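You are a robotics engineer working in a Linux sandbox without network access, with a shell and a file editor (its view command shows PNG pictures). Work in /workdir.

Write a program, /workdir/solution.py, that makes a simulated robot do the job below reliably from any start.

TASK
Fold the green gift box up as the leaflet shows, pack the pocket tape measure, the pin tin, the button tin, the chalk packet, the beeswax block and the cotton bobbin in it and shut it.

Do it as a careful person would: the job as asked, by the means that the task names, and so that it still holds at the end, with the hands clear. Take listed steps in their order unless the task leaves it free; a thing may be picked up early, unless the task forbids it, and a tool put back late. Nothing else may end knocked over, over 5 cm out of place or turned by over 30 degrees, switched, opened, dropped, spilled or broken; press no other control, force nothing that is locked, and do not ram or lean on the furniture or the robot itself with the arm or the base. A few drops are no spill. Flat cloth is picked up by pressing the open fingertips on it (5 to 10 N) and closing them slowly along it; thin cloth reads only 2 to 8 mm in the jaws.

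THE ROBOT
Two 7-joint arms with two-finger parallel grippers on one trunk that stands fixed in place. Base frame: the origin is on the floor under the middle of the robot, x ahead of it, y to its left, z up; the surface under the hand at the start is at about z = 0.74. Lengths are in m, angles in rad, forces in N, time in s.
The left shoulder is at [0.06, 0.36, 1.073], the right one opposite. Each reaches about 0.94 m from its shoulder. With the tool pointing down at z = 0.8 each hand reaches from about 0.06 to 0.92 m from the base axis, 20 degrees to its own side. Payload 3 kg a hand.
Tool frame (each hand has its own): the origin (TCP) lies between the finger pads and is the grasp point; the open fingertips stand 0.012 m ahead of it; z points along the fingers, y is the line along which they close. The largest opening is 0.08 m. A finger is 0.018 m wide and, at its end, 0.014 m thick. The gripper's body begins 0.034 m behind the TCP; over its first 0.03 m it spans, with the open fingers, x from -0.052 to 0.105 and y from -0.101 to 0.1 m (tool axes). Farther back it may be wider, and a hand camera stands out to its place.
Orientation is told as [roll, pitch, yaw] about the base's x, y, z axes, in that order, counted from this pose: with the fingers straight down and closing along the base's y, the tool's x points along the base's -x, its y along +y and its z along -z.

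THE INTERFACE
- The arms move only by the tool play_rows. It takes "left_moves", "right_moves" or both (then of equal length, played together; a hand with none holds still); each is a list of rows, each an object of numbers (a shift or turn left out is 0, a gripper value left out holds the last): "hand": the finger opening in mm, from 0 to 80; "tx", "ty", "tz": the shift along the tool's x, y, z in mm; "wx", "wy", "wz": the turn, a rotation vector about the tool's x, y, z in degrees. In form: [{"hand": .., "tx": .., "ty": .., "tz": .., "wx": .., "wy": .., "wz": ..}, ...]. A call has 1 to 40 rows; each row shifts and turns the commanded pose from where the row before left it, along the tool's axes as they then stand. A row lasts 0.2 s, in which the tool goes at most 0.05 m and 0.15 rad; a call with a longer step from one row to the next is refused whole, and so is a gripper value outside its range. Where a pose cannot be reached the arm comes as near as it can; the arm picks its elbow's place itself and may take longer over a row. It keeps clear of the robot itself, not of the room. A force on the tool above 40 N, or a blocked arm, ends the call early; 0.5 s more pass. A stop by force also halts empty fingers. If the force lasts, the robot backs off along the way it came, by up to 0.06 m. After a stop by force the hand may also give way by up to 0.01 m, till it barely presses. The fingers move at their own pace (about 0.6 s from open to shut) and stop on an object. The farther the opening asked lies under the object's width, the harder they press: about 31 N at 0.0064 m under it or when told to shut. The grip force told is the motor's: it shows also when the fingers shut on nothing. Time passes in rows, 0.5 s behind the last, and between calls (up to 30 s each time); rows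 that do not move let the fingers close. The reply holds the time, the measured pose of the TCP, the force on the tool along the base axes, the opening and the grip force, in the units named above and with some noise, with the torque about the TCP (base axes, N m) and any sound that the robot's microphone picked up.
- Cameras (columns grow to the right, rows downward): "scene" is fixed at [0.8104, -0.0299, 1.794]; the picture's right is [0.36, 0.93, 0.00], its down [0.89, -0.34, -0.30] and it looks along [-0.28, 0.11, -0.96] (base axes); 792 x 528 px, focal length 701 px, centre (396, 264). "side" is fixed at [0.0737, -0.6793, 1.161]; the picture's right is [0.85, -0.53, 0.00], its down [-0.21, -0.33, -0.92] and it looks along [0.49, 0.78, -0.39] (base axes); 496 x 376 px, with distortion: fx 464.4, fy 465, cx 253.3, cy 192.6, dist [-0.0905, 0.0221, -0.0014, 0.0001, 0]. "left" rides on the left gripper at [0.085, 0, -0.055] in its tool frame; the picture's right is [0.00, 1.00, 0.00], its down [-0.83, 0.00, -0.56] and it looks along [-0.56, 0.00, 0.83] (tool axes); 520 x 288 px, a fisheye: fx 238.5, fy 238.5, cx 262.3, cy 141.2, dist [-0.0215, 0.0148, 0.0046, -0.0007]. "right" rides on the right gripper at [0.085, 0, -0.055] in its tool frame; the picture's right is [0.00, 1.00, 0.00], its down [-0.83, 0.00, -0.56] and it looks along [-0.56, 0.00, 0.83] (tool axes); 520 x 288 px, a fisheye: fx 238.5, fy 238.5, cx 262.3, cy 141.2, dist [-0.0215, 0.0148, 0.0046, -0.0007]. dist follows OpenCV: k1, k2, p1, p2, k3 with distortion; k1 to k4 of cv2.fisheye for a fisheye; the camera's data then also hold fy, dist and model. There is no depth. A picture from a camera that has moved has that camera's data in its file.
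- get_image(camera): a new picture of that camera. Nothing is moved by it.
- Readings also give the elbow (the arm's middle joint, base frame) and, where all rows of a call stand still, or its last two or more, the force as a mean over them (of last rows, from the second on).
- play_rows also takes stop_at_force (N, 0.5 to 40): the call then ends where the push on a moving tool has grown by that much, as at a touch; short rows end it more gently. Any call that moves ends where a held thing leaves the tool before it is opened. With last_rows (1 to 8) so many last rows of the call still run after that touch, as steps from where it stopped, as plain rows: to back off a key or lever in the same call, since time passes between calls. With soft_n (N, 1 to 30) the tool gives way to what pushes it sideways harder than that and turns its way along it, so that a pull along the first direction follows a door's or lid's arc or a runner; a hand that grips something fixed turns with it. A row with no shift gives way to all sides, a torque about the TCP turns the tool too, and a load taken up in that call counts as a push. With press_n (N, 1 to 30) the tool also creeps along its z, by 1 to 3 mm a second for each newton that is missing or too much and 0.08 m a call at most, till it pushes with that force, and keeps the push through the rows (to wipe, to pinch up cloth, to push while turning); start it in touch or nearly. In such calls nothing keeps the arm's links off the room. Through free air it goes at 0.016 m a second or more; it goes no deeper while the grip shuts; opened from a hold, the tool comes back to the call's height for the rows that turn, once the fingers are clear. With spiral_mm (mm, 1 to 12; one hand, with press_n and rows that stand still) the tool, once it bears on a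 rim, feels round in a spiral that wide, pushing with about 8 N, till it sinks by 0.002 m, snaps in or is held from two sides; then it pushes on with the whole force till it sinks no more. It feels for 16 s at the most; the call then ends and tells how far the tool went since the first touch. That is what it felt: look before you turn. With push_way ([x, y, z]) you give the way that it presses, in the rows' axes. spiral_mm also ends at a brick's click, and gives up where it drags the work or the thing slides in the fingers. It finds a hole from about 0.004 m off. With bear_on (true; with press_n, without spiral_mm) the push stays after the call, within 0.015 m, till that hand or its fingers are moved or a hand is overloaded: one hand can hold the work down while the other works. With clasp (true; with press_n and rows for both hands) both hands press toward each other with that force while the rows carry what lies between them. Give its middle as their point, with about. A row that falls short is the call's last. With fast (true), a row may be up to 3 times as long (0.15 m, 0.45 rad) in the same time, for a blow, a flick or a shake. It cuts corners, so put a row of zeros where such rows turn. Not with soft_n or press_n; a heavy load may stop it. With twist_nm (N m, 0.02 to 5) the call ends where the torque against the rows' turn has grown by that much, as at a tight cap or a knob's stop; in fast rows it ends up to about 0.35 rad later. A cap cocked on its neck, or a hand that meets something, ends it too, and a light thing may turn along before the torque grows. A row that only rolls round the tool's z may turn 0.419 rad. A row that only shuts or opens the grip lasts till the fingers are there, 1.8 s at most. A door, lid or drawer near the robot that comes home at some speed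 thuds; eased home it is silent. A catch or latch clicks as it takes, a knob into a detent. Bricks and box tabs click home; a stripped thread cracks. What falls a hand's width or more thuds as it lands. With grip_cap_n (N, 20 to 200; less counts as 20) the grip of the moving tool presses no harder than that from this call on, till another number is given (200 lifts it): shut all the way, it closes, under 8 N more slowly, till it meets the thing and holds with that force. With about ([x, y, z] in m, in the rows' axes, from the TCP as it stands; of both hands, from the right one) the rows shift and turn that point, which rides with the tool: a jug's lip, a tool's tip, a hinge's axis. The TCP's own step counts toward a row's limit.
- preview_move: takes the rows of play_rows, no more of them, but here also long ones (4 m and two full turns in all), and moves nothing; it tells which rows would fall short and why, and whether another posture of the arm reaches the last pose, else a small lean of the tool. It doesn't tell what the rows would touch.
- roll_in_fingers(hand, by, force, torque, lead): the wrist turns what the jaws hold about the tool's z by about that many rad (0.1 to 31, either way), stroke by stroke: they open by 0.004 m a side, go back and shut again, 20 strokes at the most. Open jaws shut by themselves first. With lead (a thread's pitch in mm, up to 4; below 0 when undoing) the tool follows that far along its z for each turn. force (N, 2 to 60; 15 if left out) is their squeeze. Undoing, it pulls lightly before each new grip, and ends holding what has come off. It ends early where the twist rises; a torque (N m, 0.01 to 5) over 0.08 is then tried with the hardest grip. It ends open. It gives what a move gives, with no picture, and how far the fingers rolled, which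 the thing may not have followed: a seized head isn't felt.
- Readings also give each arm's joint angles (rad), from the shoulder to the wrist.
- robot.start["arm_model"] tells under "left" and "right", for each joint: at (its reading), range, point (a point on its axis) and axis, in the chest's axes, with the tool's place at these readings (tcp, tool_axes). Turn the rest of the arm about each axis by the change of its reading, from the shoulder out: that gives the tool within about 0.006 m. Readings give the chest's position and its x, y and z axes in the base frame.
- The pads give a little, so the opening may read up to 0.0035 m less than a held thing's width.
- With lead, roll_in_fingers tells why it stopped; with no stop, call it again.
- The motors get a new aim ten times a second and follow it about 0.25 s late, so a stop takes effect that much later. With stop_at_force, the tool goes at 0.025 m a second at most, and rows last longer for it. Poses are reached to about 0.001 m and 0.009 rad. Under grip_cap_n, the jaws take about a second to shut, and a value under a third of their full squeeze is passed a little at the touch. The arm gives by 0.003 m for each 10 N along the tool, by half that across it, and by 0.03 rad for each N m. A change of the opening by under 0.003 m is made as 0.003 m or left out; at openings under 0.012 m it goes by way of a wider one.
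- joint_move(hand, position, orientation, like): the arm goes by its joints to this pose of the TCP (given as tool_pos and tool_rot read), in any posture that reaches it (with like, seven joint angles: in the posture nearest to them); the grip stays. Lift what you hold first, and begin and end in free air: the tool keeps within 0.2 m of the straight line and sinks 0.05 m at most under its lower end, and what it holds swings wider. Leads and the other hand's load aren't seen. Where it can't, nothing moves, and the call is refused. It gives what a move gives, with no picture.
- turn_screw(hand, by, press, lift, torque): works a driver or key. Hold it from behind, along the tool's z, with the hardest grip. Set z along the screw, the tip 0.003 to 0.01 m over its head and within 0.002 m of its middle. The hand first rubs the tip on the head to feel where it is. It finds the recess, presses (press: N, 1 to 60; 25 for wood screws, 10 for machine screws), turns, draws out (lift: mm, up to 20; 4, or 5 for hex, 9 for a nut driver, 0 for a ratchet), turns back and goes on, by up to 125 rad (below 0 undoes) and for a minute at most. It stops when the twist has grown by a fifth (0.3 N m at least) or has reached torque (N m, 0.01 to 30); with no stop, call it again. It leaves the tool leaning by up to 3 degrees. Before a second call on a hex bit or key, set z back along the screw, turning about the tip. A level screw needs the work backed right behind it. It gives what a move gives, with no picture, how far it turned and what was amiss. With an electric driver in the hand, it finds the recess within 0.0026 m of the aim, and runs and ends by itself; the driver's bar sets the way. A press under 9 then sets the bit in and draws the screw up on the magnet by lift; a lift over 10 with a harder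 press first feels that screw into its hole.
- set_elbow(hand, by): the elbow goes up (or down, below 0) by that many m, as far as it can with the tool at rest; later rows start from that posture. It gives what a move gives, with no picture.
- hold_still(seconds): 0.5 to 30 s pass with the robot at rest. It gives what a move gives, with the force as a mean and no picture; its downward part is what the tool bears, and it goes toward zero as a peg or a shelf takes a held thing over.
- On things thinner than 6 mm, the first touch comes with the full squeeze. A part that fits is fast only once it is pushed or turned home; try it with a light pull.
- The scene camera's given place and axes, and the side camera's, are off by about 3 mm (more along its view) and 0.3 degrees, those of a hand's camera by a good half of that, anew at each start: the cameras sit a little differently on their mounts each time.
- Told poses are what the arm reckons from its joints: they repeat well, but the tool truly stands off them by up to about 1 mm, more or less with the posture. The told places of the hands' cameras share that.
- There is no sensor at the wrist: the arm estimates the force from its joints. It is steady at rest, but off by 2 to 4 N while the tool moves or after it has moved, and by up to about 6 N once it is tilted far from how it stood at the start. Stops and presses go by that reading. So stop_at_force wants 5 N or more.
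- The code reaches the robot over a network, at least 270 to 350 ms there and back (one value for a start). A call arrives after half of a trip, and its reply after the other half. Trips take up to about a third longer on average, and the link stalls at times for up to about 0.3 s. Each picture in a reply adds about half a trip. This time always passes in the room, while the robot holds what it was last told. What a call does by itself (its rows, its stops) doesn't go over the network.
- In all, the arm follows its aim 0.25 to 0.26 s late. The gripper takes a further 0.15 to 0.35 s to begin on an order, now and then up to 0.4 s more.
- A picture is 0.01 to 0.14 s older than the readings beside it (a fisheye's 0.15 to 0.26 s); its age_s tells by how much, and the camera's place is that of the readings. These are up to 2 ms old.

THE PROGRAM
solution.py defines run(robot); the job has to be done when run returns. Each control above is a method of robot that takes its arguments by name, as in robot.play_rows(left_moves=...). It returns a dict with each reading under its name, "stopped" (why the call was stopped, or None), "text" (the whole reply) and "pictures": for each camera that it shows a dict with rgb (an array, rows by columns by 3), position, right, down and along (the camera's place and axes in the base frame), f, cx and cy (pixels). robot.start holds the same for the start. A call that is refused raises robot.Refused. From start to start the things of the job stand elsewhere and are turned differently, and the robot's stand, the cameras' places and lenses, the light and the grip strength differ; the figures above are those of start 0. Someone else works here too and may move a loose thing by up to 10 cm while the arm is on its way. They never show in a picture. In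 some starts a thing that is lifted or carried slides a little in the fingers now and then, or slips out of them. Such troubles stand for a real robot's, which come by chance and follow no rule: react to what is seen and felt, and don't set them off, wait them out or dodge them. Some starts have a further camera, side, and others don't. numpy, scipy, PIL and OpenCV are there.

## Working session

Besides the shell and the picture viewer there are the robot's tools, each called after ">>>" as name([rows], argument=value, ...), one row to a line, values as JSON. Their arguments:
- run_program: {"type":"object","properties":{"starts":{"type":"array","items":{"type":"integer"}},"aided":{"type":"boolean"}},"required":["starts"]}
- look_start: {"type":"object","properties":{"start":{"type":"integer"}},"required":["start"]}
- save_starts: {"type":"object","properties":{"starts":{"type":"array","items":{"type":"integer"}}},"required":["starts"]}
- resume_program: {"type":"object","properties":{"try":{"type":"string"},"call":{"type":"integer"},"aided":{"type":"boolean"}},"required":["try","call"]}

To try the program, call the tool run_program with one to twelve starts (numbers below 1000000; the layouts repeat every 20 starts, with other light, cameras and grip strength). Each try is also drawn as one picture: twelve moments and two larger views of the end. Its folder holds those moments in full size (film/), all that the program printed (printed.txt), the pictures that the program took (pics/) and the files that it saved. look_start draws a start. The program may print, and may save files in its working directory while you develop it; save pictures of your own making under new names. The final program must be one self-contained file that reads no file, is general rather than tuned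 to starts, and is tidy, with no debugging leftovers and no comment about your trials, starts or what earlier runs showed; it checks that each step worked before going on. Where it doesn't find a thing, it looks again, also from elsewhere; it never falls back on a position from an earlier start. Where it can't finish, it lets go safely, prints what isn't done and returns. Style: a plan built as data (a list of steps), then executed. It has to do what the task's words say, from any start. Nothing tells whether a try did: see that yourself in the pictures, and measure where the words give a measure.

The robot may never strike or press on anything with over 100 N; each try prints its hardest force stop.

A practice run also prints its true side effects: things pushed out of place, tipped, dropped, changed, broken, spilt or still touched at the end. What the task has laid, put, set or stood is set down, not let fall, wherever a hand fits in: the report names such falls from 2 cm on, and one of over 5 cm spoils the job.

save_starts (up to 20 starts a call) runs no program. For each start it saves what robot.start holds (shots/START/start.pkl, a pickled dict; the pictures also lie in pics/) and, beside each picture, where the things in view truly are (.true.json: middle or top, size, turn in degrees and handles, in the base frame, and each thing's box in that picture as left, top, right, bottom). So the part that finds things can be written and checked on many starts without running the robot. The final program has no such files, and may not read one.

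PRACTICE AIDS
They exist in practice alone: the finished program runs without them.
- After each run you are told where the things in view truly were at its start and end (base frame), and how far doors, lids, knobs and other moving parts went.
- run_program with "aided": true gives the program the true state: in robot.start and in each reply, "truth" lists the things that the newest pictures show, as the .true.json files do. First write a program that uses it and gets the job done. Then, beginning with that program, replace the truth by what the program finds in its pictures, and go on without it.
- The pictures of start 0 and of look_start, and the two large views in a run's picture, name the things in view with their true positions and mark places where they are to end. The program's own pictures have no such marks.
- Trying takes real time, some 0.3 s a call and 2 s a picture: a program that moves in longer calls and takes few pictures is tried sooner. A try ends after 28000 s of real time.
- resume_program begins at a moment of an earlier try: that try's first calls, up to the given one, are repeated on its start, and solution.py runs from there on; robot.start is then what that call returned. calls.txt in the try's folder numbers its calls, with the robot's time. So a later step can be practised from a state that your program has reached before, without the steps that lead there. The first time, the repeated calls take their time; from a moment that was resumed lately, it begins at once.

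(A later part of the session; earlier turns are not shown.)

```bash
cd /workdir; cat src/p7_steps.py
```

```text
# ---------------------------------------------------------------- making room

SLIDE_VIEW = (0, 130, 220)


@dataclass
class Room:
    """What some steps ask of the box's place, as points of the box frame."""
    right: list         # over which the right wrist has to reach
    left: tuple         # which has to be well away from the left shoulder, close to which that arm can't fold up
    hands: list         # to which the hands' bodies stand out toward the leaflet
    fingers: list       # where the fingers need room on the table


def best_place(job, room, later):
    """Where on the table the box gives that room, and if it can the later room too; None if it stands well enough."""
    box = job.box
    names, points, _ = box.rim(box.to_base((0, 0, 1000)), step=20)
    outline = box.to_box(box.place(names, points))[:, :2]
    about = [(*job.places[thing.name].middle, thing.radius) for thing in THINGS if thing.name in job.places]
    about = np.array(about + [(*point, 6) for point in job.leaflet[::2]])

    def on_table(place, spots):
        return np.reshape(spots, (-1, 2)) @ place.axes[:2, :2].T + (place.x, place.y)

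    def overlap(place, gap, more=()):
        return max(0, gap - (cdist(on_table(place, [*outline, *more]), about[:, :2]) - about[:, 2]).min())

    def lack(place, room, spare=0):
        rim = job.edge[abs(job.edge[:, 1] - place.y) < 200, 0]
        edge = np.median(rim) if len(rim) > 10 else box.x - 100
        right = np.linalg.norm(on_table(place, room.right) - SHOULDER['right'], axis=1).max()
        left = np.linalg.norm(on_table(place, room.left) - SHOULDER['left'])
        hands = on_table(place, room.hands)
        leaflet = (hands[:, :1] - job.leaflet[:, 0])[abs(hands[:, 1:] - job.leaflet[:, 1]) < 90].max(initial=-100)
        excess = [right - 788, 0.5 * (365 - left), 0.5 * (405 - place.x), edge + 92 - place.x, leaflet + 10,
                  3 * (abs(place.yaw) - 14)]
        return np.maximum(np.add(excess, spare), 0).sum() + overlap(place, 8 + spare, room.fingers)

    def cost(place):
        return (8 * lack(place, room) + lack(place, room, 15) + 0.4 * min(lack(place, later, 15), 40)
                + 0.3 * abs(place.yaw) + 0.02 * np.hypot(place.x - box.x, place.y - box.y))

    def passable(place):
        return all(overlap(box.toward(place, share), 4) <= overlap(box, 4) for share in np.linspace(0, 1, 9))

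    if lack(box, room) < 2:
        return None
    places = [replace(box, x=x, y=y, yaw=yaw)
              for x in range(390, 591, 10) for y in range(45, 301, 15) for yaw in range(-12, 13, 4)]
    best = next(filter(passable, sorted(places, key=cost)), box)
    return best if lack(best, room) + 4 < lack(box, room) else None


def make_room(job, room, later):
    """Slides the box to where the next steps can be done, with two fingertips of the left hand on the far wing."""
    arms = job.arms
    for _ in range(8):
        goal = best_place(job, room, later)
        if not goal:
            return
        job.take_hold(None)
        job.station('right', PARKED['right'])
        job.inspect('left', SLIDE_VIEW)
        arms.lower_elbow('left')
        box = job.box
        start = job.pose((103, 214, CARD + 2), heading(0), opening=76)
        arms.travel('left', start)
        arms.bear('left', 14)
        spot = box.to_box(arms.aim['left'].pos)
        rows = max(np.linalg.norm(goal.to_base(spot) - box.to_base(spot)) / 6, abs(goal.yaw - box.yaw) / 1.5, 4)
        way = [box.toward(goal, share) for share in sweep(0, 1.04, 1 / rows)]
        with suppress(Trouble):
            arms.play({'left': [Pose(place.to_base(spot), place.axes @ heading(0)) for place in way]})
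        job.box = min(way, key=lambda place: np.linalg.norm(place.to_base(spot) - arms.pose('left').pos))
        arms.let_up('left')
        job.inspect('left', SLIDE_VIEW)


# ---------------------------------------------------------------- folding

def free_edge(angle, length):
    """How far out from its crease, and how high, the lower edge of a panel is when it is folded that far."""
    return length * cos(angle) + CARD / 2 * sin(angle), CARD / 2 + length * sin(angle) - CARD / 2 * cos(angle)


def arc(start, end):
    """Fold angles from start to end, closer together where the panel is still low."""
    knots, counts = (0, 16, 62, 180), (0, 11, 26, 46)
    return np.interp(sweep(np.interp(start, knots, counts), np.interp(end, knots, counts), 1), counts, knots)


def feel_table(job, hand, pose):
    """How far above this pose the fingertip meets the table. It must only skim the top as it pushes, or it would jam."""
    job.arms.move(hand, [pose.shifted(4 * EZ)])
    job.arms.move(hand, [pose.shifted(-3.5 * EZ)] * 2, 1)
    height = job.arms.pose(hand).pos[2] - pose.pos[2]
    if height < -1.4:       # the finger is beyond the table's edge
        return max(job.levels[hand], 0.4)
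    job.levels[hand] = height
    return height


def push_panel(job, hand, name, top, bite, length, along, lean=18):
    """Folds a panel that lies or leans outward up to the angle top with the back of one finger, and lets it spring back.

    A flat panel is got off the table by friction: the fingertip pushes against its cut edge as it rises.
    """
    panel, arms, start = PANELS[name], job.arms, job.angle(name)
    out = np.array([*panel.out, 0])
    hinge = np.array([*panel.hinge, 0]) + along * abs(np.cross(EZ, out))
    yaw = 0 if out[1] else FACING[hand]
    axis = EY if out[1] else np.sign(yaw) * EX
    spot = (0, -FINGER * np.sign(heading(yaw)[:, 1] @ out), TIP)
    flat = start < 12

    def tip(x, z, tilt=lean):
        return job.pose(hinge + x * out + z * EZ, turn(axis, tilt) @ heading(yaw), spot, 0)

    def at(angle, away=0):
        if angle > 90:
            x, z = free_edge(angle, length - 8)
            return tip(x, z + 9 * sin(lean))
        x, z = free_edge(angle, length)
        if not flat:
            return tip(x + away, z - 7)
        return tip(x + away - np.interp(angle, (0, 12, 35, 60), (bite, bite + 1.5, bite + 1.5, 2)),
                   z + np.interp(angle, (40, 80), (0.7, -6)), np.interp(angle, (1, 9), (0, lean)))

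    arms.travel(hand, tip(length + 8, 75), 90)
    if flat:
        hinge = hinge + feel_table(job, hand, tip(length + 6, 0, 0)) * EZ
        arms.move(hand, [tip(length + 6, 0.4, 0), tip(length - bite, 0.4, 0)], 1.5)
    else:
        arms.move(hand, [tip(length + 6, 8), at(start, 8)], 20)
    arms.move(hand, [at(angle) for angle in arc(0 if flat else start, top)])
    arms.wait(5 if top > 90 else 2)
    rest = 0.6 * top - 20
    back = [at(angle, flat * 9 * (top - angle) / (top - rest)) for angle in sweep(top, rest, 12)]
    arms.move(hand, back + [at(rest, 14), at(rest, 14).shifted(60 * EZ)])


def push_ear(job, hand, name, top, bite):
    """Swings an ear of an upright side inward to the angle top, and lets it spring back."""
    side = job.angle(PANELS[name].parent)
    sx, sy = PANELS[PANELS[name].parent].out[0], PANELS[name].out[1]
    up, inward, onward = np.array([sx * cos(side), 0, sin(side)]), np.array([-sx * sin(side), 0, cos(side)]), sy * EY
    start = job.angle(name)

    def at(angle, away=0):
        behind = onward * sin(angle) - inward * cos(angle)
        point = ((sx * FLOOR_X, sy * EAR_Y, CARD / 2) + up * np.interp(angle, (30, 90), (22, 14)) + behind * (CARD / 2 + away)
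                 + (onward * cos(angle) + inward * sin(angle)) * np.interp(angle, (50, 110), (50, 42)))
        rot = heading(0, 0, sx * np.interp(angle, (40, 130), (max(100 - side, 10), -4)))
        touching = np.tanh(-4 * behind @ rot)
        return job.pose(point, rot, (9 * touching[0], FINGER * touching[1], TIP), 0)

    job.arms.travel(hand, at(max(start - 10, 0), 20), 100)
    job.arms.move(hand, [at(angle) for angle in sweep(max(start - 10, 0), top, 8)])
    job.arms.wait(4)
    job.arms.move(hand, [at(angle) for angle in sweep(top, 85, 15)] + [at(70, 14), at(70, 14).shifted(60 * EZ)])


def fold(job, hand, station, name, push, top, least, **how):
    """Pushes a panel over to top, and further if need be, till it stays at the angle least or more."""
    limit, bite, angle = top + 12, 6.5, 0
    for attempt in range(5):
        if attempt or job.looked != (hand, station):
            job.inspect(hand, station, name, most=0.6 * top + 10)
            job.looked = hand, station
        before, angle = angle, job.angle(name)
        if angle >= least:
            return
        if attempt and angle < min(60, before + 6):
            angle = 0
            job.expect({name: angle})
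        if attempt and angle < 12:
            bite += 1.5
        elif attempt:
            top = min(limit, top + (least + 3 - angle) / 0.6)
        if attempt < 4:
            job.looked = None
            push(job, hand, name, top, bite, **how)
    raise Trouble(f'the {name} does not stay folded')


def at_front(job, y, z, opening=0, lean=0):
    """The pose that brings the outer edge of the fingertip nearer to the lid to this place."""
    return job.pose((0, y, z), heading(0, 0, lean), (0, FINGER + opening / 2, TIP), opening)


def raise_front(job, bite):
    """Lifts the front wall, with its inner half still straight, till it is nearly upright. Returns whether it came."""
    arms, edge, start, level = job.arms, -FLOOR_Y - FRONT, job.angle('front wall'), 0

    def at(angle):
        x, z = free_edge(angle, FRONT)
        return at_front(job, np.interp(angle, (0, 10, 40, 60), (bite, bite + 2, bite + 2, 2)) - FLOOR_Y - x,
                        z + np.interp(angle, (35, 80), (level + 0.7, -9)), lean=np.interp(angle, (0.5, 4.5, 55, 80), (0, 18, 18, 0)))

    arms.travel('right', at_front(job, edge - 9, 60), 130)
    if start < 15:
        start, level = 0, feel_table(job, 'right', at_front(job, edge - 6, 0))
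        arms.move('right', [at_front(job, edge + y, level + 0.4) for y in (-6, bite)], 1.5)
    else:
        arms.move('right', [at_front(job, edge - 6, 5)])
    arms.move('right', [at(angle) for angle in (*sweep(0, 6, 0.7), *sweep(8, 80, 2.5)) if angle >= start - 5])
    arms.wait(0.5)
    view = job.view('right')
    return view.marks(view.is_card, job.box.to_base(level_grid(-70, 0, -175, -145, CARD, 5))).mean() < 0.3


def roll_front(job):
    """Rolls the inner wall over the ears and squeezes it against the front wall. Returns whether the jaws felt it.

    The finger closes in on the wall's top as it goes round, which keeps the wall from leaning in. Near level it eases
    off a few times, so that the ears, which the inner wall drags inward, spring back against the front wall.
    A wall that has been rolled before and has sprung back stands curled, and is met lower down.
    The box is left free to follow the jaws, which rock as they squeeze so that the tabs ride over the floor.
    """
    arms, curled = job.arms, job.angle('wall top') > 15

    def through(step, *places):
        with suppress(Slipped):
            arms.move('right', [at_front(job, y, z, np.interp(z, (12, 30), (42, 56))) for y, z in places], step)

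    job.expect({'front wall': 51, 'wall top': 50, 'inner wall': 25})
    if curled:
        arms.travel('right', at_front(job, -135, 72, 56), 130)
        through(6, (-85, 72), (-72, 62))
        for y, down, up in ((-64, 52, 58), (-60, 47, 54)):
            through(4, (y, down), (y, down), (y, up))
        through(3, (-54, 42))
    else:
        through(6, (-98, 99), (-72, 100), (-56, 93), (-45.5, 80), (-44.5, 70))
        for down, up in ((57, 65), (52, 61), (47, 57)):
            through(4, (-43, down), (-43, down), (-44.5, up))
    through(3, *[(-42, 45), (-44, 37)] * (not curled), (-48, 30), (-47, 22), (-44, 12), (-42, 6))
    arms.move('left', [arms.pose('left').shifted(2.5 * EZ)], 4)
    with suppress(Trouble):
        arms.move('right', [at_front(job, -43, 6, 28)], 2)
    for start in (-72, -78, -79):
        rocking = zip(np.linspace(start, -80, 6), (-6, 6, -6, 6, -4, 0))
        with suppress(Trouble):
            arms.move('right', [job.pose((0, y, 6), heading(0, roll), opening=0) for y, roll in rocking], 1)
        arms.wait(1)
        if arms.opening('right') < 12:
            break
    squeezed = 4 < arms.opening('right') < 12
    arms.jaws('right', 40)
    arms.rise('right', 70, 20)
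    return squeezed


def fold_front(job, station):
    """Folds the front wall over the ears and presses its two tabs into the floor's slots."""
    arms = job.arms
    for bite in (5.5, 6.5, 7.5, 7.5):
        if arms.clicks >= 2:
            break
        arms.bear('left', job.holding.force)
        if job.angle('wall top') > 15:
            job.inspect('right', station)
        else:
            job.inspect('right', station, 'front wall', most=56)
            if not raise_front(job, bite):
                continue
        if not roll_front(job):
            continue
        for x in (0, 50, -50):
            if arms.clicks < 2:
                arms.travel('right', job.pose((x, -77, 60), heading(0), opening=0), 80)
                arms.move('right', [job.pose((x, -77, 46), heading(0))], 2)
                arms.rise('right', 30)
    if arms.clicks < 2:
        raise Trouble('the tabs do not click into the floor')
    job.expect({name: 90 for name in ('far side', 'near side', 'far front ear', 'near front ear', 'front wall')})
    job.expect({'wall top': 82, 'inner wall': 98})
    job.looked = None


def lid_point(wall, lid, along, outside=CARD / 2):
    """Y and Z of the point that far along the lid from its crease, and that far outside of its middle plane."""
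    return np.array([FLOOR_Y + WALL * cos(wall) + along * cos(wall + lid) + outside * sin(wall + lid),
                     CARD / 2 + WALL * sin(wall) + along * sin(wall + lid) - outside * cos(wall + lid)])


def raise_back(job, station):
    """Bends the flap up, then lifts the lid by the flap's crease and pushes the back wall upright.

    A lid that already stands off the table is taken up from where it stands.
    """
    arms, hand = job.arms, 'left'

    def tip(y, z, lean=0, up_finger=0):
        return job.pose((0, y, z), heading(-90, -lean), (-9, 0, TIP - up_finger), 0)

    def at(angle, up_finger=1.5):
        radius = np.interp(angle, (0, 6, 32), (200.8, 199.5, 199)) - bite
        return tip(FLOOR_Y + radius * cos(angle), 2 + radius * sin(angle), np.interp(angle, (2, 15, 32), (0, 28, 55)), up_finger)

    def on_lid(*states):
        return [tip(*lid_point(wall, lid, along), lean) for wall, lid, along, lean in states]

    job.inspect(hand, station, 'back wall', 'flap')
    for bite in (0, 1.5, 3):
        y, z = lid_point(job.angle('back wall'), job.angle('lid'), FLAP_Y - LID_Y, 0)
        start = min(np.degrees(np.arctan2(z, y - FLOOR_Y)) - 6, 26)
        arms.travel(hand, tip(340, 90))
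        if start > 3:
            arms.move(hand, [at(start).shifted(job.box.axes @ (40 * EY))])
            arms.move(hand, [at(start)], 8)
        else:
            arms.move(hand, [tip(335, 8)])
            arms.move(hand, [tip(*(FLAP_Y, 0) + np.array(free_edge(angle, FLAP)), 11, np.interp(angle, (25, 60), (12, 6)))
                             for angle in sweep(25, 92, 5)], 10)
            arms.move(hand, [tip(286, 30, 11), tip(286, 14, 11), tip(287, 5, 11), tip(287, 0.8)], 3)
            arms.move(hand, [tip(283 - bite, 0.8)], 1)
            arms.wait(3)
        arms.move(hand, [at(angle) for angle in (*sweep(0.7, 5, 0.7), *sweep(6, 32, 2)) if start <= 3 or angle > start])
        arms.move(hand, [at(32, 28)], 4)
        arms.move(hand, on_lid((45, 13, 126, 50), (61, 12, 127, 40), (78, 12, 128, 30), (91, 16, 130, 25)), 8)
        arms.wait(5)
        arms.move(hand, on_lid((75, 12, 132, 30), (60, 10, 134, 40), (40, 5, 135, 50)), 12)
        arms.move(hand, [tip(280, 100, 50), tip(350, 200, 20)])
        job.expect({'lid': 5, 'flap': 52})
        job.inspect(hand, station, 'back wall', 'flap')
        if job.angle('back wall') > 34:
            return
    raise Trouble('the back wall does not rise')


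# ---------------------------------------------------------------- packing

TOP_VIEW = (0, -20, 170)
REACH = 790         # of the right wrist from its shoulder, seen from above


@dataclass
class Grip:
    yaw: float
    lean: float         # of the wrist toward the camera's side, which adds reach
    width: float        # of the thing between the fingers
    spare: float        # of the opening over that width

    def pose(self, middle, height):
        return Pose(np.array([*middle, TABLE + height]), heading(self.yaw) @ turn(EY, -self.lean), self.width + self.spare)


def room_at(job, points, without):
    """How far each point is from the box, the leaflet and the things on the table other than one."""
    heights, local = points[:, 2] - TABLE, job.box.to_box(points)
    gaps = [np.max([abs(local[:, 0]) - FLOOR_X - 2, abs(local[:, 1] - 110) - 194, heights - WALL - 2], 0)]
    if len(job.leaflet):
        gaps.append(cdist(points[:, :2], job.leaflet).min(1) + 0.5 * heights)
    for other in THINGS:
        if other is not without and other.name in job.places:
            gaps.append(np.maximum(cdist(points[:, :2], [job.places[other.name].middle])[:, 0] - other.radius, heights - other.size[2]))
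    return np.min(gaps, 0)


def choose_grip(job, thing, place):
    """The grip that is within reach and keeps best clear; if it can be, an upright one across the thing's width."""
    x, y = place.middle - SHOULDER['right']
    usual = np.degrees(np.arctan2(y, x)) + 10
    if thing.round:
        ways = [(usual + turned, thing.size[1]) for turned in range(-90, 91, 15)]
    else:
        ways = [(usual + wrap(place.yaw + turned - usual, 180), width) for turned, width in ((0, thing.size[1]), (90, thing.size[0]))]

    def merit(grip):
        pose, sides = grip.pose(place.middle, thing.size[2] + 1), np.array([1, -1])
        fingers = block((-9, 0, 9), np.outer(sides, (pose.opening / 2, pose.opening / 2 + FINGER)).ravel(), (TIP,))
        knuckles = block((-11, 11), sides * (pose.opening / 2 + 26), (-30,))
        body = np.vstack([block((-25, 25), range(-100, 101, 25), (-35,)), block((-52, 75, 105), (-20, 20), (-44,))])
        fingers, body = (room_at(job, part @ pose.rot.T + pose.pos, thing).min() for part in (np.vstack([fingers, knuckles]), body))
        beyond = np.linalg.norm((pose.pos - 219 * pose.rot[:, 2])[:2] - SHOULDER['right']) - REACH
        return (min(fingers, 10) + min(body, 10) + 4 * min(fingers, body, 0) - 3 * max(beyond, 0) + 0.1 * grip.spare
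                - 0.1 * grip.lean - 16 * (not packs(grip, thing)) - 0.01 * abs(grip.yaw - job.box.yaw - thing.grip))

    return max((Grip(yaw, lean, width, spare) for yaw, width in ways for lean in (0, 10, 18, 25) for spare in (10, 16, 24)), key=merit)


def packs(grip, thing):
    return grip.lean == 0 and grip.width == thing.size[1]


def set_down(job, pose, opening):
    """Lowers what the right hand holds to this pose or till it touches, and lets it go."""
    job.arms.move('right', [pose.shifted(24 * EZ)], 20)
    job.arms.move('right', [pose], 5, stop_at_force=8)
    job.arms.jaws('right', opening, 3)


def shift_aside(job, thing, place, grip):
    """Sets the held thing down on a free spot nearby, where a better grip can be had."""
    spots = level_grid(np.median(job.edge[:, 0]) + 70 if len(job.edge) else 500, 720, -380, 100, TABLE, 15).reshape(-1, 3)
    beyond = np.linalg.norm(spots[:, :2] - SHOULDER['right'], axis=1) - REACH + 60
    merits = np.minimum(room_at(job, spots, thing), 75) - np.maximum(beyond, 0) - 0.1 * np.linalg.norm(spots[:, :2] - place.middle, axis=1)
    middle = spots[merits.argmax(), :2]
    down = replace(grip.pose(middle, thing.size[2] + 1), opening=None)
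    job.arms.move('right', [job.arms.aim['right'].at_height(60), down.at_height(60)], 20)
    set_down(job, down, grip.width + 16)
    job.arms.rise('right', 80, 20)
    job.places[thing.name] = replace(place, middle=middle)


def pick(job, thing):
    """Takes the thing off the table with a grip that packs it. Returns the width of the grip."""
    arms, hand = job.arms, 'right'
    for _ in range(7):
        if thing.name not in job.places:
            locate_things(job, [thing])
        place = job.places.pop(thing.name)
        grip = choose_grip(job, thing, place)
        reach = place.middle + 45 * np.array([cos(grip.yaw), sin(grip.yaw)]) - SHOULDER[hand]
        view = look_from(job, hand, *SHOULDER[hand] + reach * min(1, REACH / np.linalg.norm(reach)), 125, grip.yaw)
        seen = find_thing(view, thing, place.middle, 160)
        if not seen:
            continue
        turned = 0 if thing.round else wrap(seen.yaw - place.yaw, 180)
        if np.linalg.norm(seen.middle - place.middle) > 12 or abs(turned) > 12:
            job.places[thing.name] = seen
            continue
        grip.yaw += turned
        grasp = grip.pose(seen.middle, thing.size[2] + 1)
        arms.move(hand, [replace(grasp.at_height(85), opening=grasp.opening), grasp.shifted(42 * EZ), grasp.shifted(40 * EZ)], 25)
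        if not arms.move(hand, [grasp], 5, stop_at_force=9):
            arms.jaws(hand, 0, 7, grip_cap_n=20)
            width = arms.opening(hand)
            if -5 < width - grip.width < 4:
                if packs(grip, thing):
                    return width
                shift_aside(job, thing, seen, grip)
                continue
            arms.jaws(hand, grasp.opening, 3)
        arms.rise(hand, 80, 20)
    raise Trouble(f'the {thing.name} cannot be picked up')


def put(job, thing, width):
    """Carries the held thing into the box, sets it down and pushes it the last stretch."""
    arms, hand = job.arms, 'right'
    rot, (x, y), height = heading(thing.grip), thing.goal, thing.size[2] + 1 + CARD

    def at(x, z, opening=None):
        return job.pose((x, y, z), rot, (0, 0, 0), opening)

    origin, above = arms.aim[hand], at(x - thing.nudge, 84)
    try:
        arms.move(hand, [origin.at_height(84)], 20)
        arms.move(hand, [above, above], 25)
        if arms.opening(hand) < width - 8:
            raise Slipped(f'the {thing.name} slipped out of the fingers')
        set_down(job, at(x - thing.nudge, height), width + 8)
    except Trouble:
        if abs(arms.opening(hand) - width) < 4:
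            arms.travel(hand, origin.at_height(84), 84)
            set_down(job, origin, width + 12)
        raise
    on_floor = arms.pose(hand).pos[2] < TABLE + height + 6
    arms.rise(hand, 20, 10)
    if thing.nudge and on_floor:
        way = np.sign(thing.nudge)
        end = x - way * (thing.size[1] / 2 + FINGER)
        start = end - thing.nudge - 5 * way
        arms.move(hand, [at(start, height + 19, 0)] + [at(start, height + 19)] * 2, 8)
        arms.move(hand, [at(start, 23), at(end, 23), at(end - 4 * way, 23)], 6)
    arms.rise(hand, 90)


def packed(job, thing):
    """Whether the thing shows inside the box."""
    view = job.inspect('right', TOP_VIEW)
    job.looked = 'right', TOP_VIEW
    mask = view.coloured(*thing.colour) if thing.colour else (view.hsv[..., 1] < 0.25) & (view.hsv[..., 2] > 0.45)
    mask = cv2.morphologyEx(np.uint8(mask), cv2.MORPH_OPEN, np.ones((5, 5)))
    inside = job.box.to_base(level_grid(-86, 86, -72, 76, CARD + thing.size[2], 2))
    return 4 * view.marks(mask, inside).sum() > 0.25 * (thing.size[0] - 2 * thing.rim) * (thing.size[1] - 2 * thing.rim)


def pack(job, thing):
    if job.looked == ('right', TOP_VIEW) or not packed(job, thing):
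        put(job, thing, pick(job, thing))
        if not packed(job, thing):
            raise Trouble(f'the {thing.name} does not show in the box')


# ---------------------------------------------------------------- shutting

def measure_slide(job):
    """Finds the box anew while its lid is held half shut. Returns how far it has slid toward its front."""
    view, before = job.view('right'), job.box
    held = before.folded({'back wall': 89, 'lid': 66})
    starts = [replace(held, x=x, y=y) for x, y, _ in held.to_base([(0, -slid, 0) for slid in (0, 9, 18, 27)])]
    box, share = max((fit_box([view], start, ['back wall', 'lid']) for start in starts), key=lambda fit: fit[1])
    if share < 0.4:
        raise NotFound('the box does not look as it should')
    job.box = before.toward(box, 1)
    return box.to_box(before.to_base((0, FLOOR_Y, 0)))[1] - FLOOR_Y


def covered(job):
    """Whether the lid hides what is in the box."""
    job.station('left', PARKED['left'])
    job.station('right', (0, -130, 200))
    view, top = job.view('right'), job.box.to_base(level_grid(-70, 71, -60, 61, WALL + CARD, 5))
    return view.marks(view.is_card, top).sum() > 3 * view.marks(1 - view.is_card, top).sum()


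def shut(job):
    """The left hand brings the lid down while the right one tucks the flap in behind the front wall."""
    arms, span = job.arms, 80

    def on_lid(wall, lid, along, lean, opening=0, pad=False):
        return job.pose((0, *lid_point(wall, lid, along)), heading(0, -lean), (0, -opening / 2 - FINGER * (not pad), TIP), opening)

    def astride(lid):
        """One finger on the lid, the other behind the back wall, which keeps the box from sliding back."""
        slope, drop = 90 - lid, span / 4 - 7
        roll = slope + np.degrees(np.arcsin((CARD / 2 - 2.6 * sin(slope) + drop * cos(slope)) / span))
        return job.pose((0, FLOOR_Y + 2.6, WALL + CARD / 2 - drop), heading(0, -roll), (0, span / 2, TIP), span)

    def on_flap(lid, flap, along, away=0):
        way = 90 + lid + flap
        y, z = (lid_point(90, lid, FLAP_Y - LID_Y, 0) + along * np.array([cos(way), sin(way)])
                + (CARD / 2 + away) * np.array([sin(way), -cos(way)]))
        return from_front(y, z)

    def from_front(y, z):
        return job.pose((0, y, z), heading(90, 35), (-9, 0, TIP), 0)

    arms.travel('left', job.pose((0, 335, 200), heading(0, -20), opening=0), 200)
    arms.move('left', [job.pose((0, 290, 120), heading(0, -45), (0, -FINGER, TIP)), on_lid(30, 6, 128, 52)])
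    arms.move('left', [on_lid(50, 8, 128, 50), on_lid(70, 10, 128, 40), on_lid(90, 14, 128, 30), on_lid(91, 25, 128, 30)], 8)
    arms.move('left', [on_lid(91, 25, 128 - 0.525 * opening, 30, opening) for opening in range(0, 81, 4)])
    arms.move('left', [on_lid(91, lid, 86, 30, 80) for lid in (29, 34)], 4)
    arms.wait(1)
    job.holding = None
    arms.move('right', [arms.pose('right').shifted(job.box.axes @ way) for way in ((0, -3, 8), (0, -150, 20))], 15)
    arms.move('right', [job.pose((0, -190, 150), heading(90), (0, 0, 0), 0)])
    arms.move('left', [on_lid(90, lid, 86, 30, 80) for lid in range(36, 61, 4)] + [astride(69)], 4)
    job.expect({'back wall': 45, 'lid': 38})
    for _ in range(3):
        slid = measure_slide(job)
        if slid < 2:
            break
        span = max(54, span - slid / cos(30))
        arms.move('left', [astride(69)], 2)
    arms.move('right', [from_front(-150, 130), on_flap(69, 52, 32, 13)], 25)
    arms.move('right', [on_flap(69, flap, along) for flap, along in ((52, 32), (65, 31), (80, 29.5), (95, 28), (108, 26))], 3)
    for lid, along in ((72, 25), (75, 22), (78, 18.5)):
        arms.play({'right': arms.aim['right'].line_to(on_flap(lid, 108, along), 0, 5),
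                   'left': arms.aim['left'].line_to(astride(lid), 0, 5)})
    arms.move('right', [from_front(-90, 72)], 5)
    arms.move('right', [from_front(-200, 130)])
    arms.move('left', [astride(lid) for lid in (81, 85, 90, 92)], 3, stop_at_force=14 * 80 / span)
    pressing = arms.pose('left')
    level = (pressing.pos + pressing.rot @ (0, -span / 2, TIP))[2] < TABLE + WALL + CARD + 3
    arms.wait(6 if level else 0.5)
    arms.move('left', [arms.aim['left'].shifted(job.box.axes @ (0, 10, 20))], 5)
    arms.rise('left', 220)
    if not (level and covered(job)):
        raise Trouble('the lid does not stay shut')
```

```bash
cd /workdir; cat src/p4_things.py src/p6_job.py
```

```text
# ---------------------------------------------------------------- finding the things, the table's edge and the leaflet

@dataclass
class Thing:
    name: str
    size: tuple         # length, width and height; a round thing is as long as wide
    colour: tuple       # hue, its spread and the least saturation; None for white
    goal: tuple         # its place in the box
    grip: float         # the hand's heading in the box as it sets the thing down
    nudge: float = 0    # the last stretch toward a side wall, which is pushed: the open hand doesn't fit there
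    rim: float = 0      # the width of a rim of another colour

    @property
    def round(self):
        return self.size[0] == self.size[1]

    @property
    def radius(self):
        return self.size[0] / 2 if self.round else np.hypot(*self.size[:2]) / 2


THINGS = [
    Thing('pocket tape measure', (50, 50, 18), None, (-53, -31), 90, -18),
    Thing('pin tin', (56, 38, 17), (226, 15, 0.42), (-59, 35), 90, -18),
    Thing('button tin', (45, 45, 18), (-1, 11, 0.5), (55, -33), 90, 18),
    Thing('chalk packet', (52, 40, 16), (319, 24, 0.2), (58, 36), 90, 18),
    Thing('beeswax block', (44, 30, 18), (44, 10, 0.66), (-1, 40), 90),
    Thing('cotton bobbin', (36, 36, 19), (264, 16, 0.28), (2, -22), 0, rim=4),
]


@dataclass
class Sighting:
    middle: np.ndarray
    yaw: float          # of the long side
    misfit: float       # how far its size is from the thing's


def find_thing(view, thing, near=(600, -100), span=480):
    """The thing, lying flat on the table within span of a place; None if it doesn't show whole."""
    length, width, height = np.subtract(thing.size, (2 * thing.rim, 2 * thing.rim, 0))
    step = 1.5 if span > 200 else 0.75
    grid = level_grid(near[0] - span, near[0] + span, near[1] - span, near[1] + span, TABLE + height, step)
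    pixels = view.project(grid)
    if thing.colour:
        mask = view.coloured(*thing.colour)
    else:
        around = cv2.medianBlur(np.uint8(np.clip(80 * view.hsv[..., 2], 0, 255)), 151) / 80
        mask = (view.hsv[..., 1] < 0.25) & (view.hsv[..., 2] > 1.3 * np.maximum(around, 0.7))
    patches = np.uint8(view.sample(np.float32(mask), pixels) > 0.5)
    patches = cv2.morphologyEx(cv2.morphologyEx(patches, cv2.MORPH_CLOSE, np.ones((3, 3))), cv2.MORPH_OPEN, np.ones((3, 3)))
    hidden = cv2.dilate(np.uint8(~view.shows(pixels)), np.ones((3, 3)), borderType=cv2.BORDER_CONSTANT, borderValue=1)
    found = []
    for contour in cv2.findContours(patches, cv2.RETR_EXTERNAL, cv2.CHAIN_APPROX_NONE)[0]:
        columns, rows = contour[:, 0].T
        if cv2.contourArea(contour) * step ** 2 < 0.4 * length * width or hidden[rows, columns].any():
            continue
        # The patch holds the thing's top and its sides. Its footprint is where the patch, cast on the height of
        # the top, overlaps the patch cast on the height of the lowest coloured part.
        top = cv2.convexHull(np.float32(grid[rows, columns, :2]))
        depth = height if thing.colour and not thing.rim else height / 2
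        foot = np.float32(top + (top - view.eye[:2]) * depth / (view.eye[2] - TABLE - height))
        area, footprint = cv2.intersectConvexConvex(top, foot)
        if area < 0.4 * length * width:
            continue
        middle, sides, yaw = cv2.minAreaRect(footprint)
        sides = np.add(sides, step)
        filled = area / np.prod(sides) / (0.75 if thing.round else 0.88)
        misfit = np.hypot(max(sides) / length - 1, min(sides) / width - 1) + abs(filled - 1)
        found.append(Sighting(np.array(middle), wrap(yaw + 90 * (sides[1] > sides[0]), 180), misfit))
    best = min(found, key=lambda sighting: sighting.misfit, default=None)
    return best if best and best.misfit < 0.5 else None


def find_table_edge(views, box):
    """Points of the table's near edge, where its wooden rim begins."""
    grid = level_grid(120, box.x, -250, 600, TABLE, 3)
    points = []
    for view in views:
        wood = cv2.erode(np.uint8(view.marks(view.coloured(27, 9, 0.3), grid)), np.ones((3, 5)))
        columns = np.flatnonzero(wood.any(0))
        points += list(grid[len(grid) - 1 - wood[::-1].argmax(0)[columns], columns, :2] - (10, 0))
    return np.array(points).reshape(-1, 2)


def find_leaflet(views, box):
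    """Points round the leaflet as cast on the table: round its green drawings and the dark lines near them."""
    grid = level_grid(box.x, 1100, -300, 800, TABLE, 4)
    drawings, lines = [], []
    for view in views:
        dark = cv2.morphologyEx(view.hsv[..., 2], cv2.MORPH_BLACKHAT, np.ones((5, 5))) > 0.1
        dark &= cv2.dilate(np.uint8(view.hsv[..., 1] > 0.35), np.ones((11, 11))) == 0
        green = cv2.erode(np.uint8(view.marks(view.is_card, grid)), np.ones((3, 3))) > 0
        for found, points in ((drawings, grid[green]), (lines, grid[view.marks(dark, grid)])):
            for shift in (-15 * EX, 0 * EX, 15 * EY, -15 * EY):
                points = points[np.isinf(box.first_hit(view.eye, points + shift - view.eye))]
            found += list(points[:, :2])
    if not drawings:
        return np.zeros((0, 2))
    hull = cv2.convexHull(np.float32(drawings))
    near = [point for point in lines if cv2.pointPolygonTest(hull, tuple(point), True) > -65]
    corners = cv2.convexHull(np.float32(drawings + near))[:, 0]
    return np.linspace(corners, np.roll(corners, 1, 0), 20).reshape(-1, 2)


# ---------------------------------------------------------------- what is known, and how it is kept up to date

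@dataclass(frozen=True)
class Hold:
    """One hand keeps the box still for the other: its open fingertips bear on a spot or, with no force given, grip it."""
    hand: str
    spot: tuple
    force: float = 0
    lean: float = 0
    low_elbow: bool = False


FACING = {'left': -90, 'right': 90}         # headings at which each hand's camera looks toward the other hand
PARKED = {'left': (0, 420, 200), 'right': (0, -200, 200)}


class Job:
    def __init__(self, robot):
        self.robot, self.arms = robot, Arms(robot)
        self.mounts = {hand: np.zeros(6) for hand in OTHER}
        self.levels = {hand: 0.0 for hand in OTHER}         # at which each hand last felt the table
        self.box = self.holding = self.looked = None
        self.places = {}            # of the things that are still on the table
        self.edge = self.leaflet = np.zeros((0, 2))

    def pose(self, point, rot, spot=(0, 0, TIP), opening=None):
        """The pose, with axes given in the box frame, that brings a spot of the tool to a point of the box frame."""
        rot = self.box.axes @ rot
        return Pose(self.box.to_base(point) - rot @ spot, rot, opening)

    def station(self, hand, point):
        with suppress(FellShort):
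            self.arms.travel(hand, self.pose(point, heading(FACING[hand]), (0, 0, 0), 0), point[2])

    def view(self, camera):
        view = View(self.robot.get_image(camera=camera)['pictures'][camera], self.mounts.get(camera, np.zeros(6)))
        for hand in OTHER:
            front, rear = self.arms.parts(hand)
            for part in front + rear * (hand != camera):
                view.hide(part)
        return view

    def look(self, hand, *changed, most=110, span=120):
        """Measures the box anew through the hand's camera. changed names creases that may stand at any angle up to most."""
        def fit(box):
            for name in changed:
                box = box.folded({name: measure_crease(view, box, name, most)})
            return fit_box([view], box, [name for name in box.fold if name not in FIXED])

        if self.holding and self.holding.force and self.arms.force(self.holding.hand)[2] < self.holding.force / 3:
            raise Trouble('the fingers no longer bear on the box')
        view = self.view(hand)
        box, share = fit(self.box)
        if share < 0.85:
            moved, moved_share = fit(search_box(view, self.box, span, 24)[0])
            if moved_share > max(share + 0.15, 0.6):
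                box, share = moved, moved_share
        if share < 0.45:
            raise NotFound('the box does not look as it should')
        self.box = box
        return view

    def inspect(self, hand, point, *changed, most=110):
        """Looks at the box from a station. If it has moved or does not show, it is first sought from farther off."""
        before = self.box
        self.station(hand, point)
        with suppress(NotFound):
            view = self.look(hand, *changed, most=most)
            if np.hypot(self.box.x - before.x, self.box.y - before.y) < 20:
                return view
        self.station(hand, np.add(point, (0, -140 * np.sign(FACING[hand]), 70)))
        with suppress(NotFound):
            self.look(hand, *changed, most=most, span=180)
        self.station(hand, point)
        return self.look(hand, *changed, most=most)

    def angle(self, name):
        return self.box.fold.get(name, 0)

    def expect(self, angles):
        self.box = self.box.folded(angles)

    def take_hold(self, hold):
        """Changes over to this hold, or to none."""
        if hold == self.holding:
            return
        self.let_go()
        self.looked = None
        if hold:
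            x, y, _ = hold.spot
            self.station(OTHER[hold.hand], PARKED[OTHER[hold.hand]])
            if not hold.force:
                self.arms.rest(hold.hand)
            self.inspect(hold.hand, (x, min(y, 90) if hold.hand == 'right' else y, 200))
            if hold.low_elbow:
                self.arms.lower_elbow(hold.hand)
            (self.bear_on if hold.force else self.grip_wall)(hold)

    def bear_on(self, hold):
        rot = heading(FACING[hold.hand], hold.lean * np.sign(FACING[hold.hand]))
        pose = self.pose(hold.spot + (CARD + 2) * EZ, rot, (9, 0, TIP))
        self.arms.move(hold.hand, [replace(pose.at_height(130), opening=80), pose.shifted(12 * EZ), pose])
        self.holding = hold
        self.arms.bear(hold.hand, hold.force)
        if not -10 < self.arms.pose(hold.hand).pos[2] - pose.pos[2] < 3:
            raise Trouble('the card is not where the fingers should bear on it')

    def grip_wall(self, hold):
        pose = self.pose(hold.spot, heading(0))
        self.arms.move(hold.hand, [replace(pose.at_height(130), opening=40), pose.at_height(WALL + TIP + 12)])
        if self.arms.move(hold.hand, [pose], 5, stop_at_force=10):
            raise Trouble('the fingers do not pass the wall')
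        self.holding = hold
        self.arms.jaws(hold.hand, 0, 7)
        if not 4 < self.arms.opening(hold.hand) < 12:
            raise Trouble('the wall is not between the jaws')

    def let_go(self):
        if self.holding:
            hold, self.holding = self.holding, None
            if not hold.force:
                self.arms.jaws(hold.hand, 30, 4)
            self.arms.let_up(hold.hand)
            self.arms.rise(hold.hand, 90)

    def clear(self):
        """Takes both hands straight up, apart and to rest: the higher one first, but one that grips the box last."""
        gripping = self.holding and not self.holding.force and self.holding.hand
        self.holding = self.looked = None
        for hand in sorted(OTHER, key=lambda hand: (hand == gripping, -self.arms.pose(hand).pos[2])):
            if 2 < self.arms.opening(hand) < 60:
                with suppress(Trouble):
                    self.arms.jaws(hand, self.arms.opening(hand) + 18, 4)
            self.arms.let_up(hand)
            pose = self.arms.aim[hand]
            above = pose.at_height(max(250, pose.pos[2] - TABLE))
            with suppress(Trouble):
                self.arms.move(hand, [above, above.shifted(-100 * np.sign(FACING[hand]) * EY)])
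        for hand in OTHER:
            with suppress(Trouble):
                self.arms.rest(hand)


FIXED = ('wall top', 'inner wall')


def look_from(job, hand, x, y, height, yaw):
    with suppress(FellShort):
        job.arms.travel(hand, Pose(np.array([x, y, TABLE + height]), heading(yaw), 80), height)
    return job.view(hand)


def locate_blank(job):
    for place in (None, (430, 400), (430, 200), (600, 300)):
        view = look_from(job, 'left', *place, 300, -90) if place else job.view('left')
        box = find_blank(view)
        if box:
            box, share = fit_box([view], box)
            if share > 0.6:
                return box
    raise Trouble('the blank is not to be seen')


def locate_things(job, things, views=()):
    """Notes where the things lie, looking from more and more places till all have been seen."""
    views, places = list(views), [(540, -130, 90), (500, -350, 90), (380, -200, 0), (580, -150, 0), (580, 50, 0), (480, -550, 90)]
    while True:
        for thing in things:
            found = [sighting for sighting in (find_thing(view, thing) for view in views) if sighting]
            job.places[thing.name] = min(found, key=lambda sighting: sighting.misfit, default=None)
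        missing = [thing.name for thing in things if not job.places[thing.name] or job.places[thing.name].misfit > 0.3]
        if not missing or not places:
            break
        x, y, yaw = places.pop(0)
        views.append(look_from(job, 'right', x, y, 260, yaw))
    for name in missing:
        if not job.places[name]:
            del job.places[name]
            raise Trouble(f'the {name} is not to be seen')


def survey(job):
    """Finds everything, and learns from several views of the blank how each hand's camera truly sits."""
    job.box = locate_blank(job)
    views = {}
    for hand, spots in (('left', ((0, 60, -90), (-60, 40, 0), (-30, 220, -45))),
                        ('right', ((-40, -130, 45), (-60, -30, 0), (0, -150, 90)))):
        views[hand] = []
        for x, y, yaw in spots:
            x, y, _ = job.box.to_base((x, y, 0))
            views[hand].append(look_from(job, hand, max(x, 400), y, 230, yaw))
        mount = np.zeros(6)
        box, share = fit_box(views[hand], job.box, mounts=mount)
        if share < 0.6:
            raise Trouble('the blank does not look as it should')
        job.box, job.mounts[hand] = box, mount
        if hand == 'left':
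            job.arms.travel(hand, Pose(np.array([430, box.y + 380, TABLE + 230]), heading(-90)))
    job.edge = find_table_edge([views['left'][0], views['right'][0]], job.box)
    job.leaflet = find_leaflet(views['left'], job.box)
    locate_things(job, THINGS)
```

```bash
cd /workdir; ls runs/092_start500/pics | tail -60; tail -60 runs/092_start500/calls.txt | cut -c1-220
```

```text
440_right.json
440_right.png
443_right.json
443_right.png
445_right.json
445_right.png
447_right.json
447_right.png
449_right.json
449_right.png
451_right.json
451_right.png
453_right.json
453_right.png
455_right.json
455_right.png
457_right.json
457_right.png
459_right.json
459_right.png
461_right.json
461_right.png
463_right.json
463_right.png
465_right.json
465_right.png
467_right.json
467_right.png
469_right.json
469_right.png
479_right.json
479_right.png
481_right.json
481_right.png
483_right.json
483_right.png
485_right.json
485_right.png
487_right.json
487_right.png
489_right.json
489_right.png
491_right.json
491_right.png
493_right.json
493_right.png
495_right.json
495_right.png
497_right.json
497_right.png
499_right.json
499_right.png
502_right.json
502_right.png
504_right.json
504_right.png
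506_right.json
506_right.png
508_right.json
508_right.png
401 965.4 s play_rows
402 965.7 s get_image
403 968.6 s play_rows
404 969.0 s get_image
405 972.2 s play_rows
406 972.6 s get_image
407 975.5 s play_rows
408 975.8 s get_image
409 979.1 s play_rows
410 979.4 s get_image
411 982.4 s play_rows
412 982.7 s get_image
413 986.0 s play_rows
414 986.3 s get_image
415 989.2 s play_rows
416 989.6 s get_image
417 991.2 s play_rows
418 992.8 s play_rows
419 994.3 s play_rows
420 996.3 s play_rows
421 998.3 s play_rows
422 1000.4 s play_rows
423 1001.7 s joint_move
424 1005.4 s play_rows
425 1005.7 s get_image
426 1009.5 s play_rows
427 1009.8 s get_image
428 1012.8 s play_rows
429 1013.1 s get_image
430 1016.4 s play_rows
431 1016.7 s get_image
432 1019.7 s play_rows
433 1020.0 s get_image
434 1023.2 s play_rows
435 1023.6 s get_image
436 1026.5 s play_rows
437 1026.8 s get_image
438 1030.1 s play_rows
439 1030.4 s get_image
440 1033.4 s play_rows
441 1033.7 s get_image
442 1037.0 s play_rows
443 1037.3 s get_image
444 1040.2 s play_rows
445 1040.5 s get_image
446 1043.8 s play_rows
447 1044.1 s get_image
448 1047.1 s play_rows
449 1047.4 s get_image
450 1050.6 s play_rows
451 1051.0 s get_image
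452 1053.9 s play_rows
453 1054.2 s get_image
454 1055.9 s play_rows
455 1057.5 s play_rows
456 1058.9 s play_rows
457 1060.9 s play_rows
458 1063.0 s play_rows
459 1065.0 s play_rows
460 1066.3 s joint_move
```

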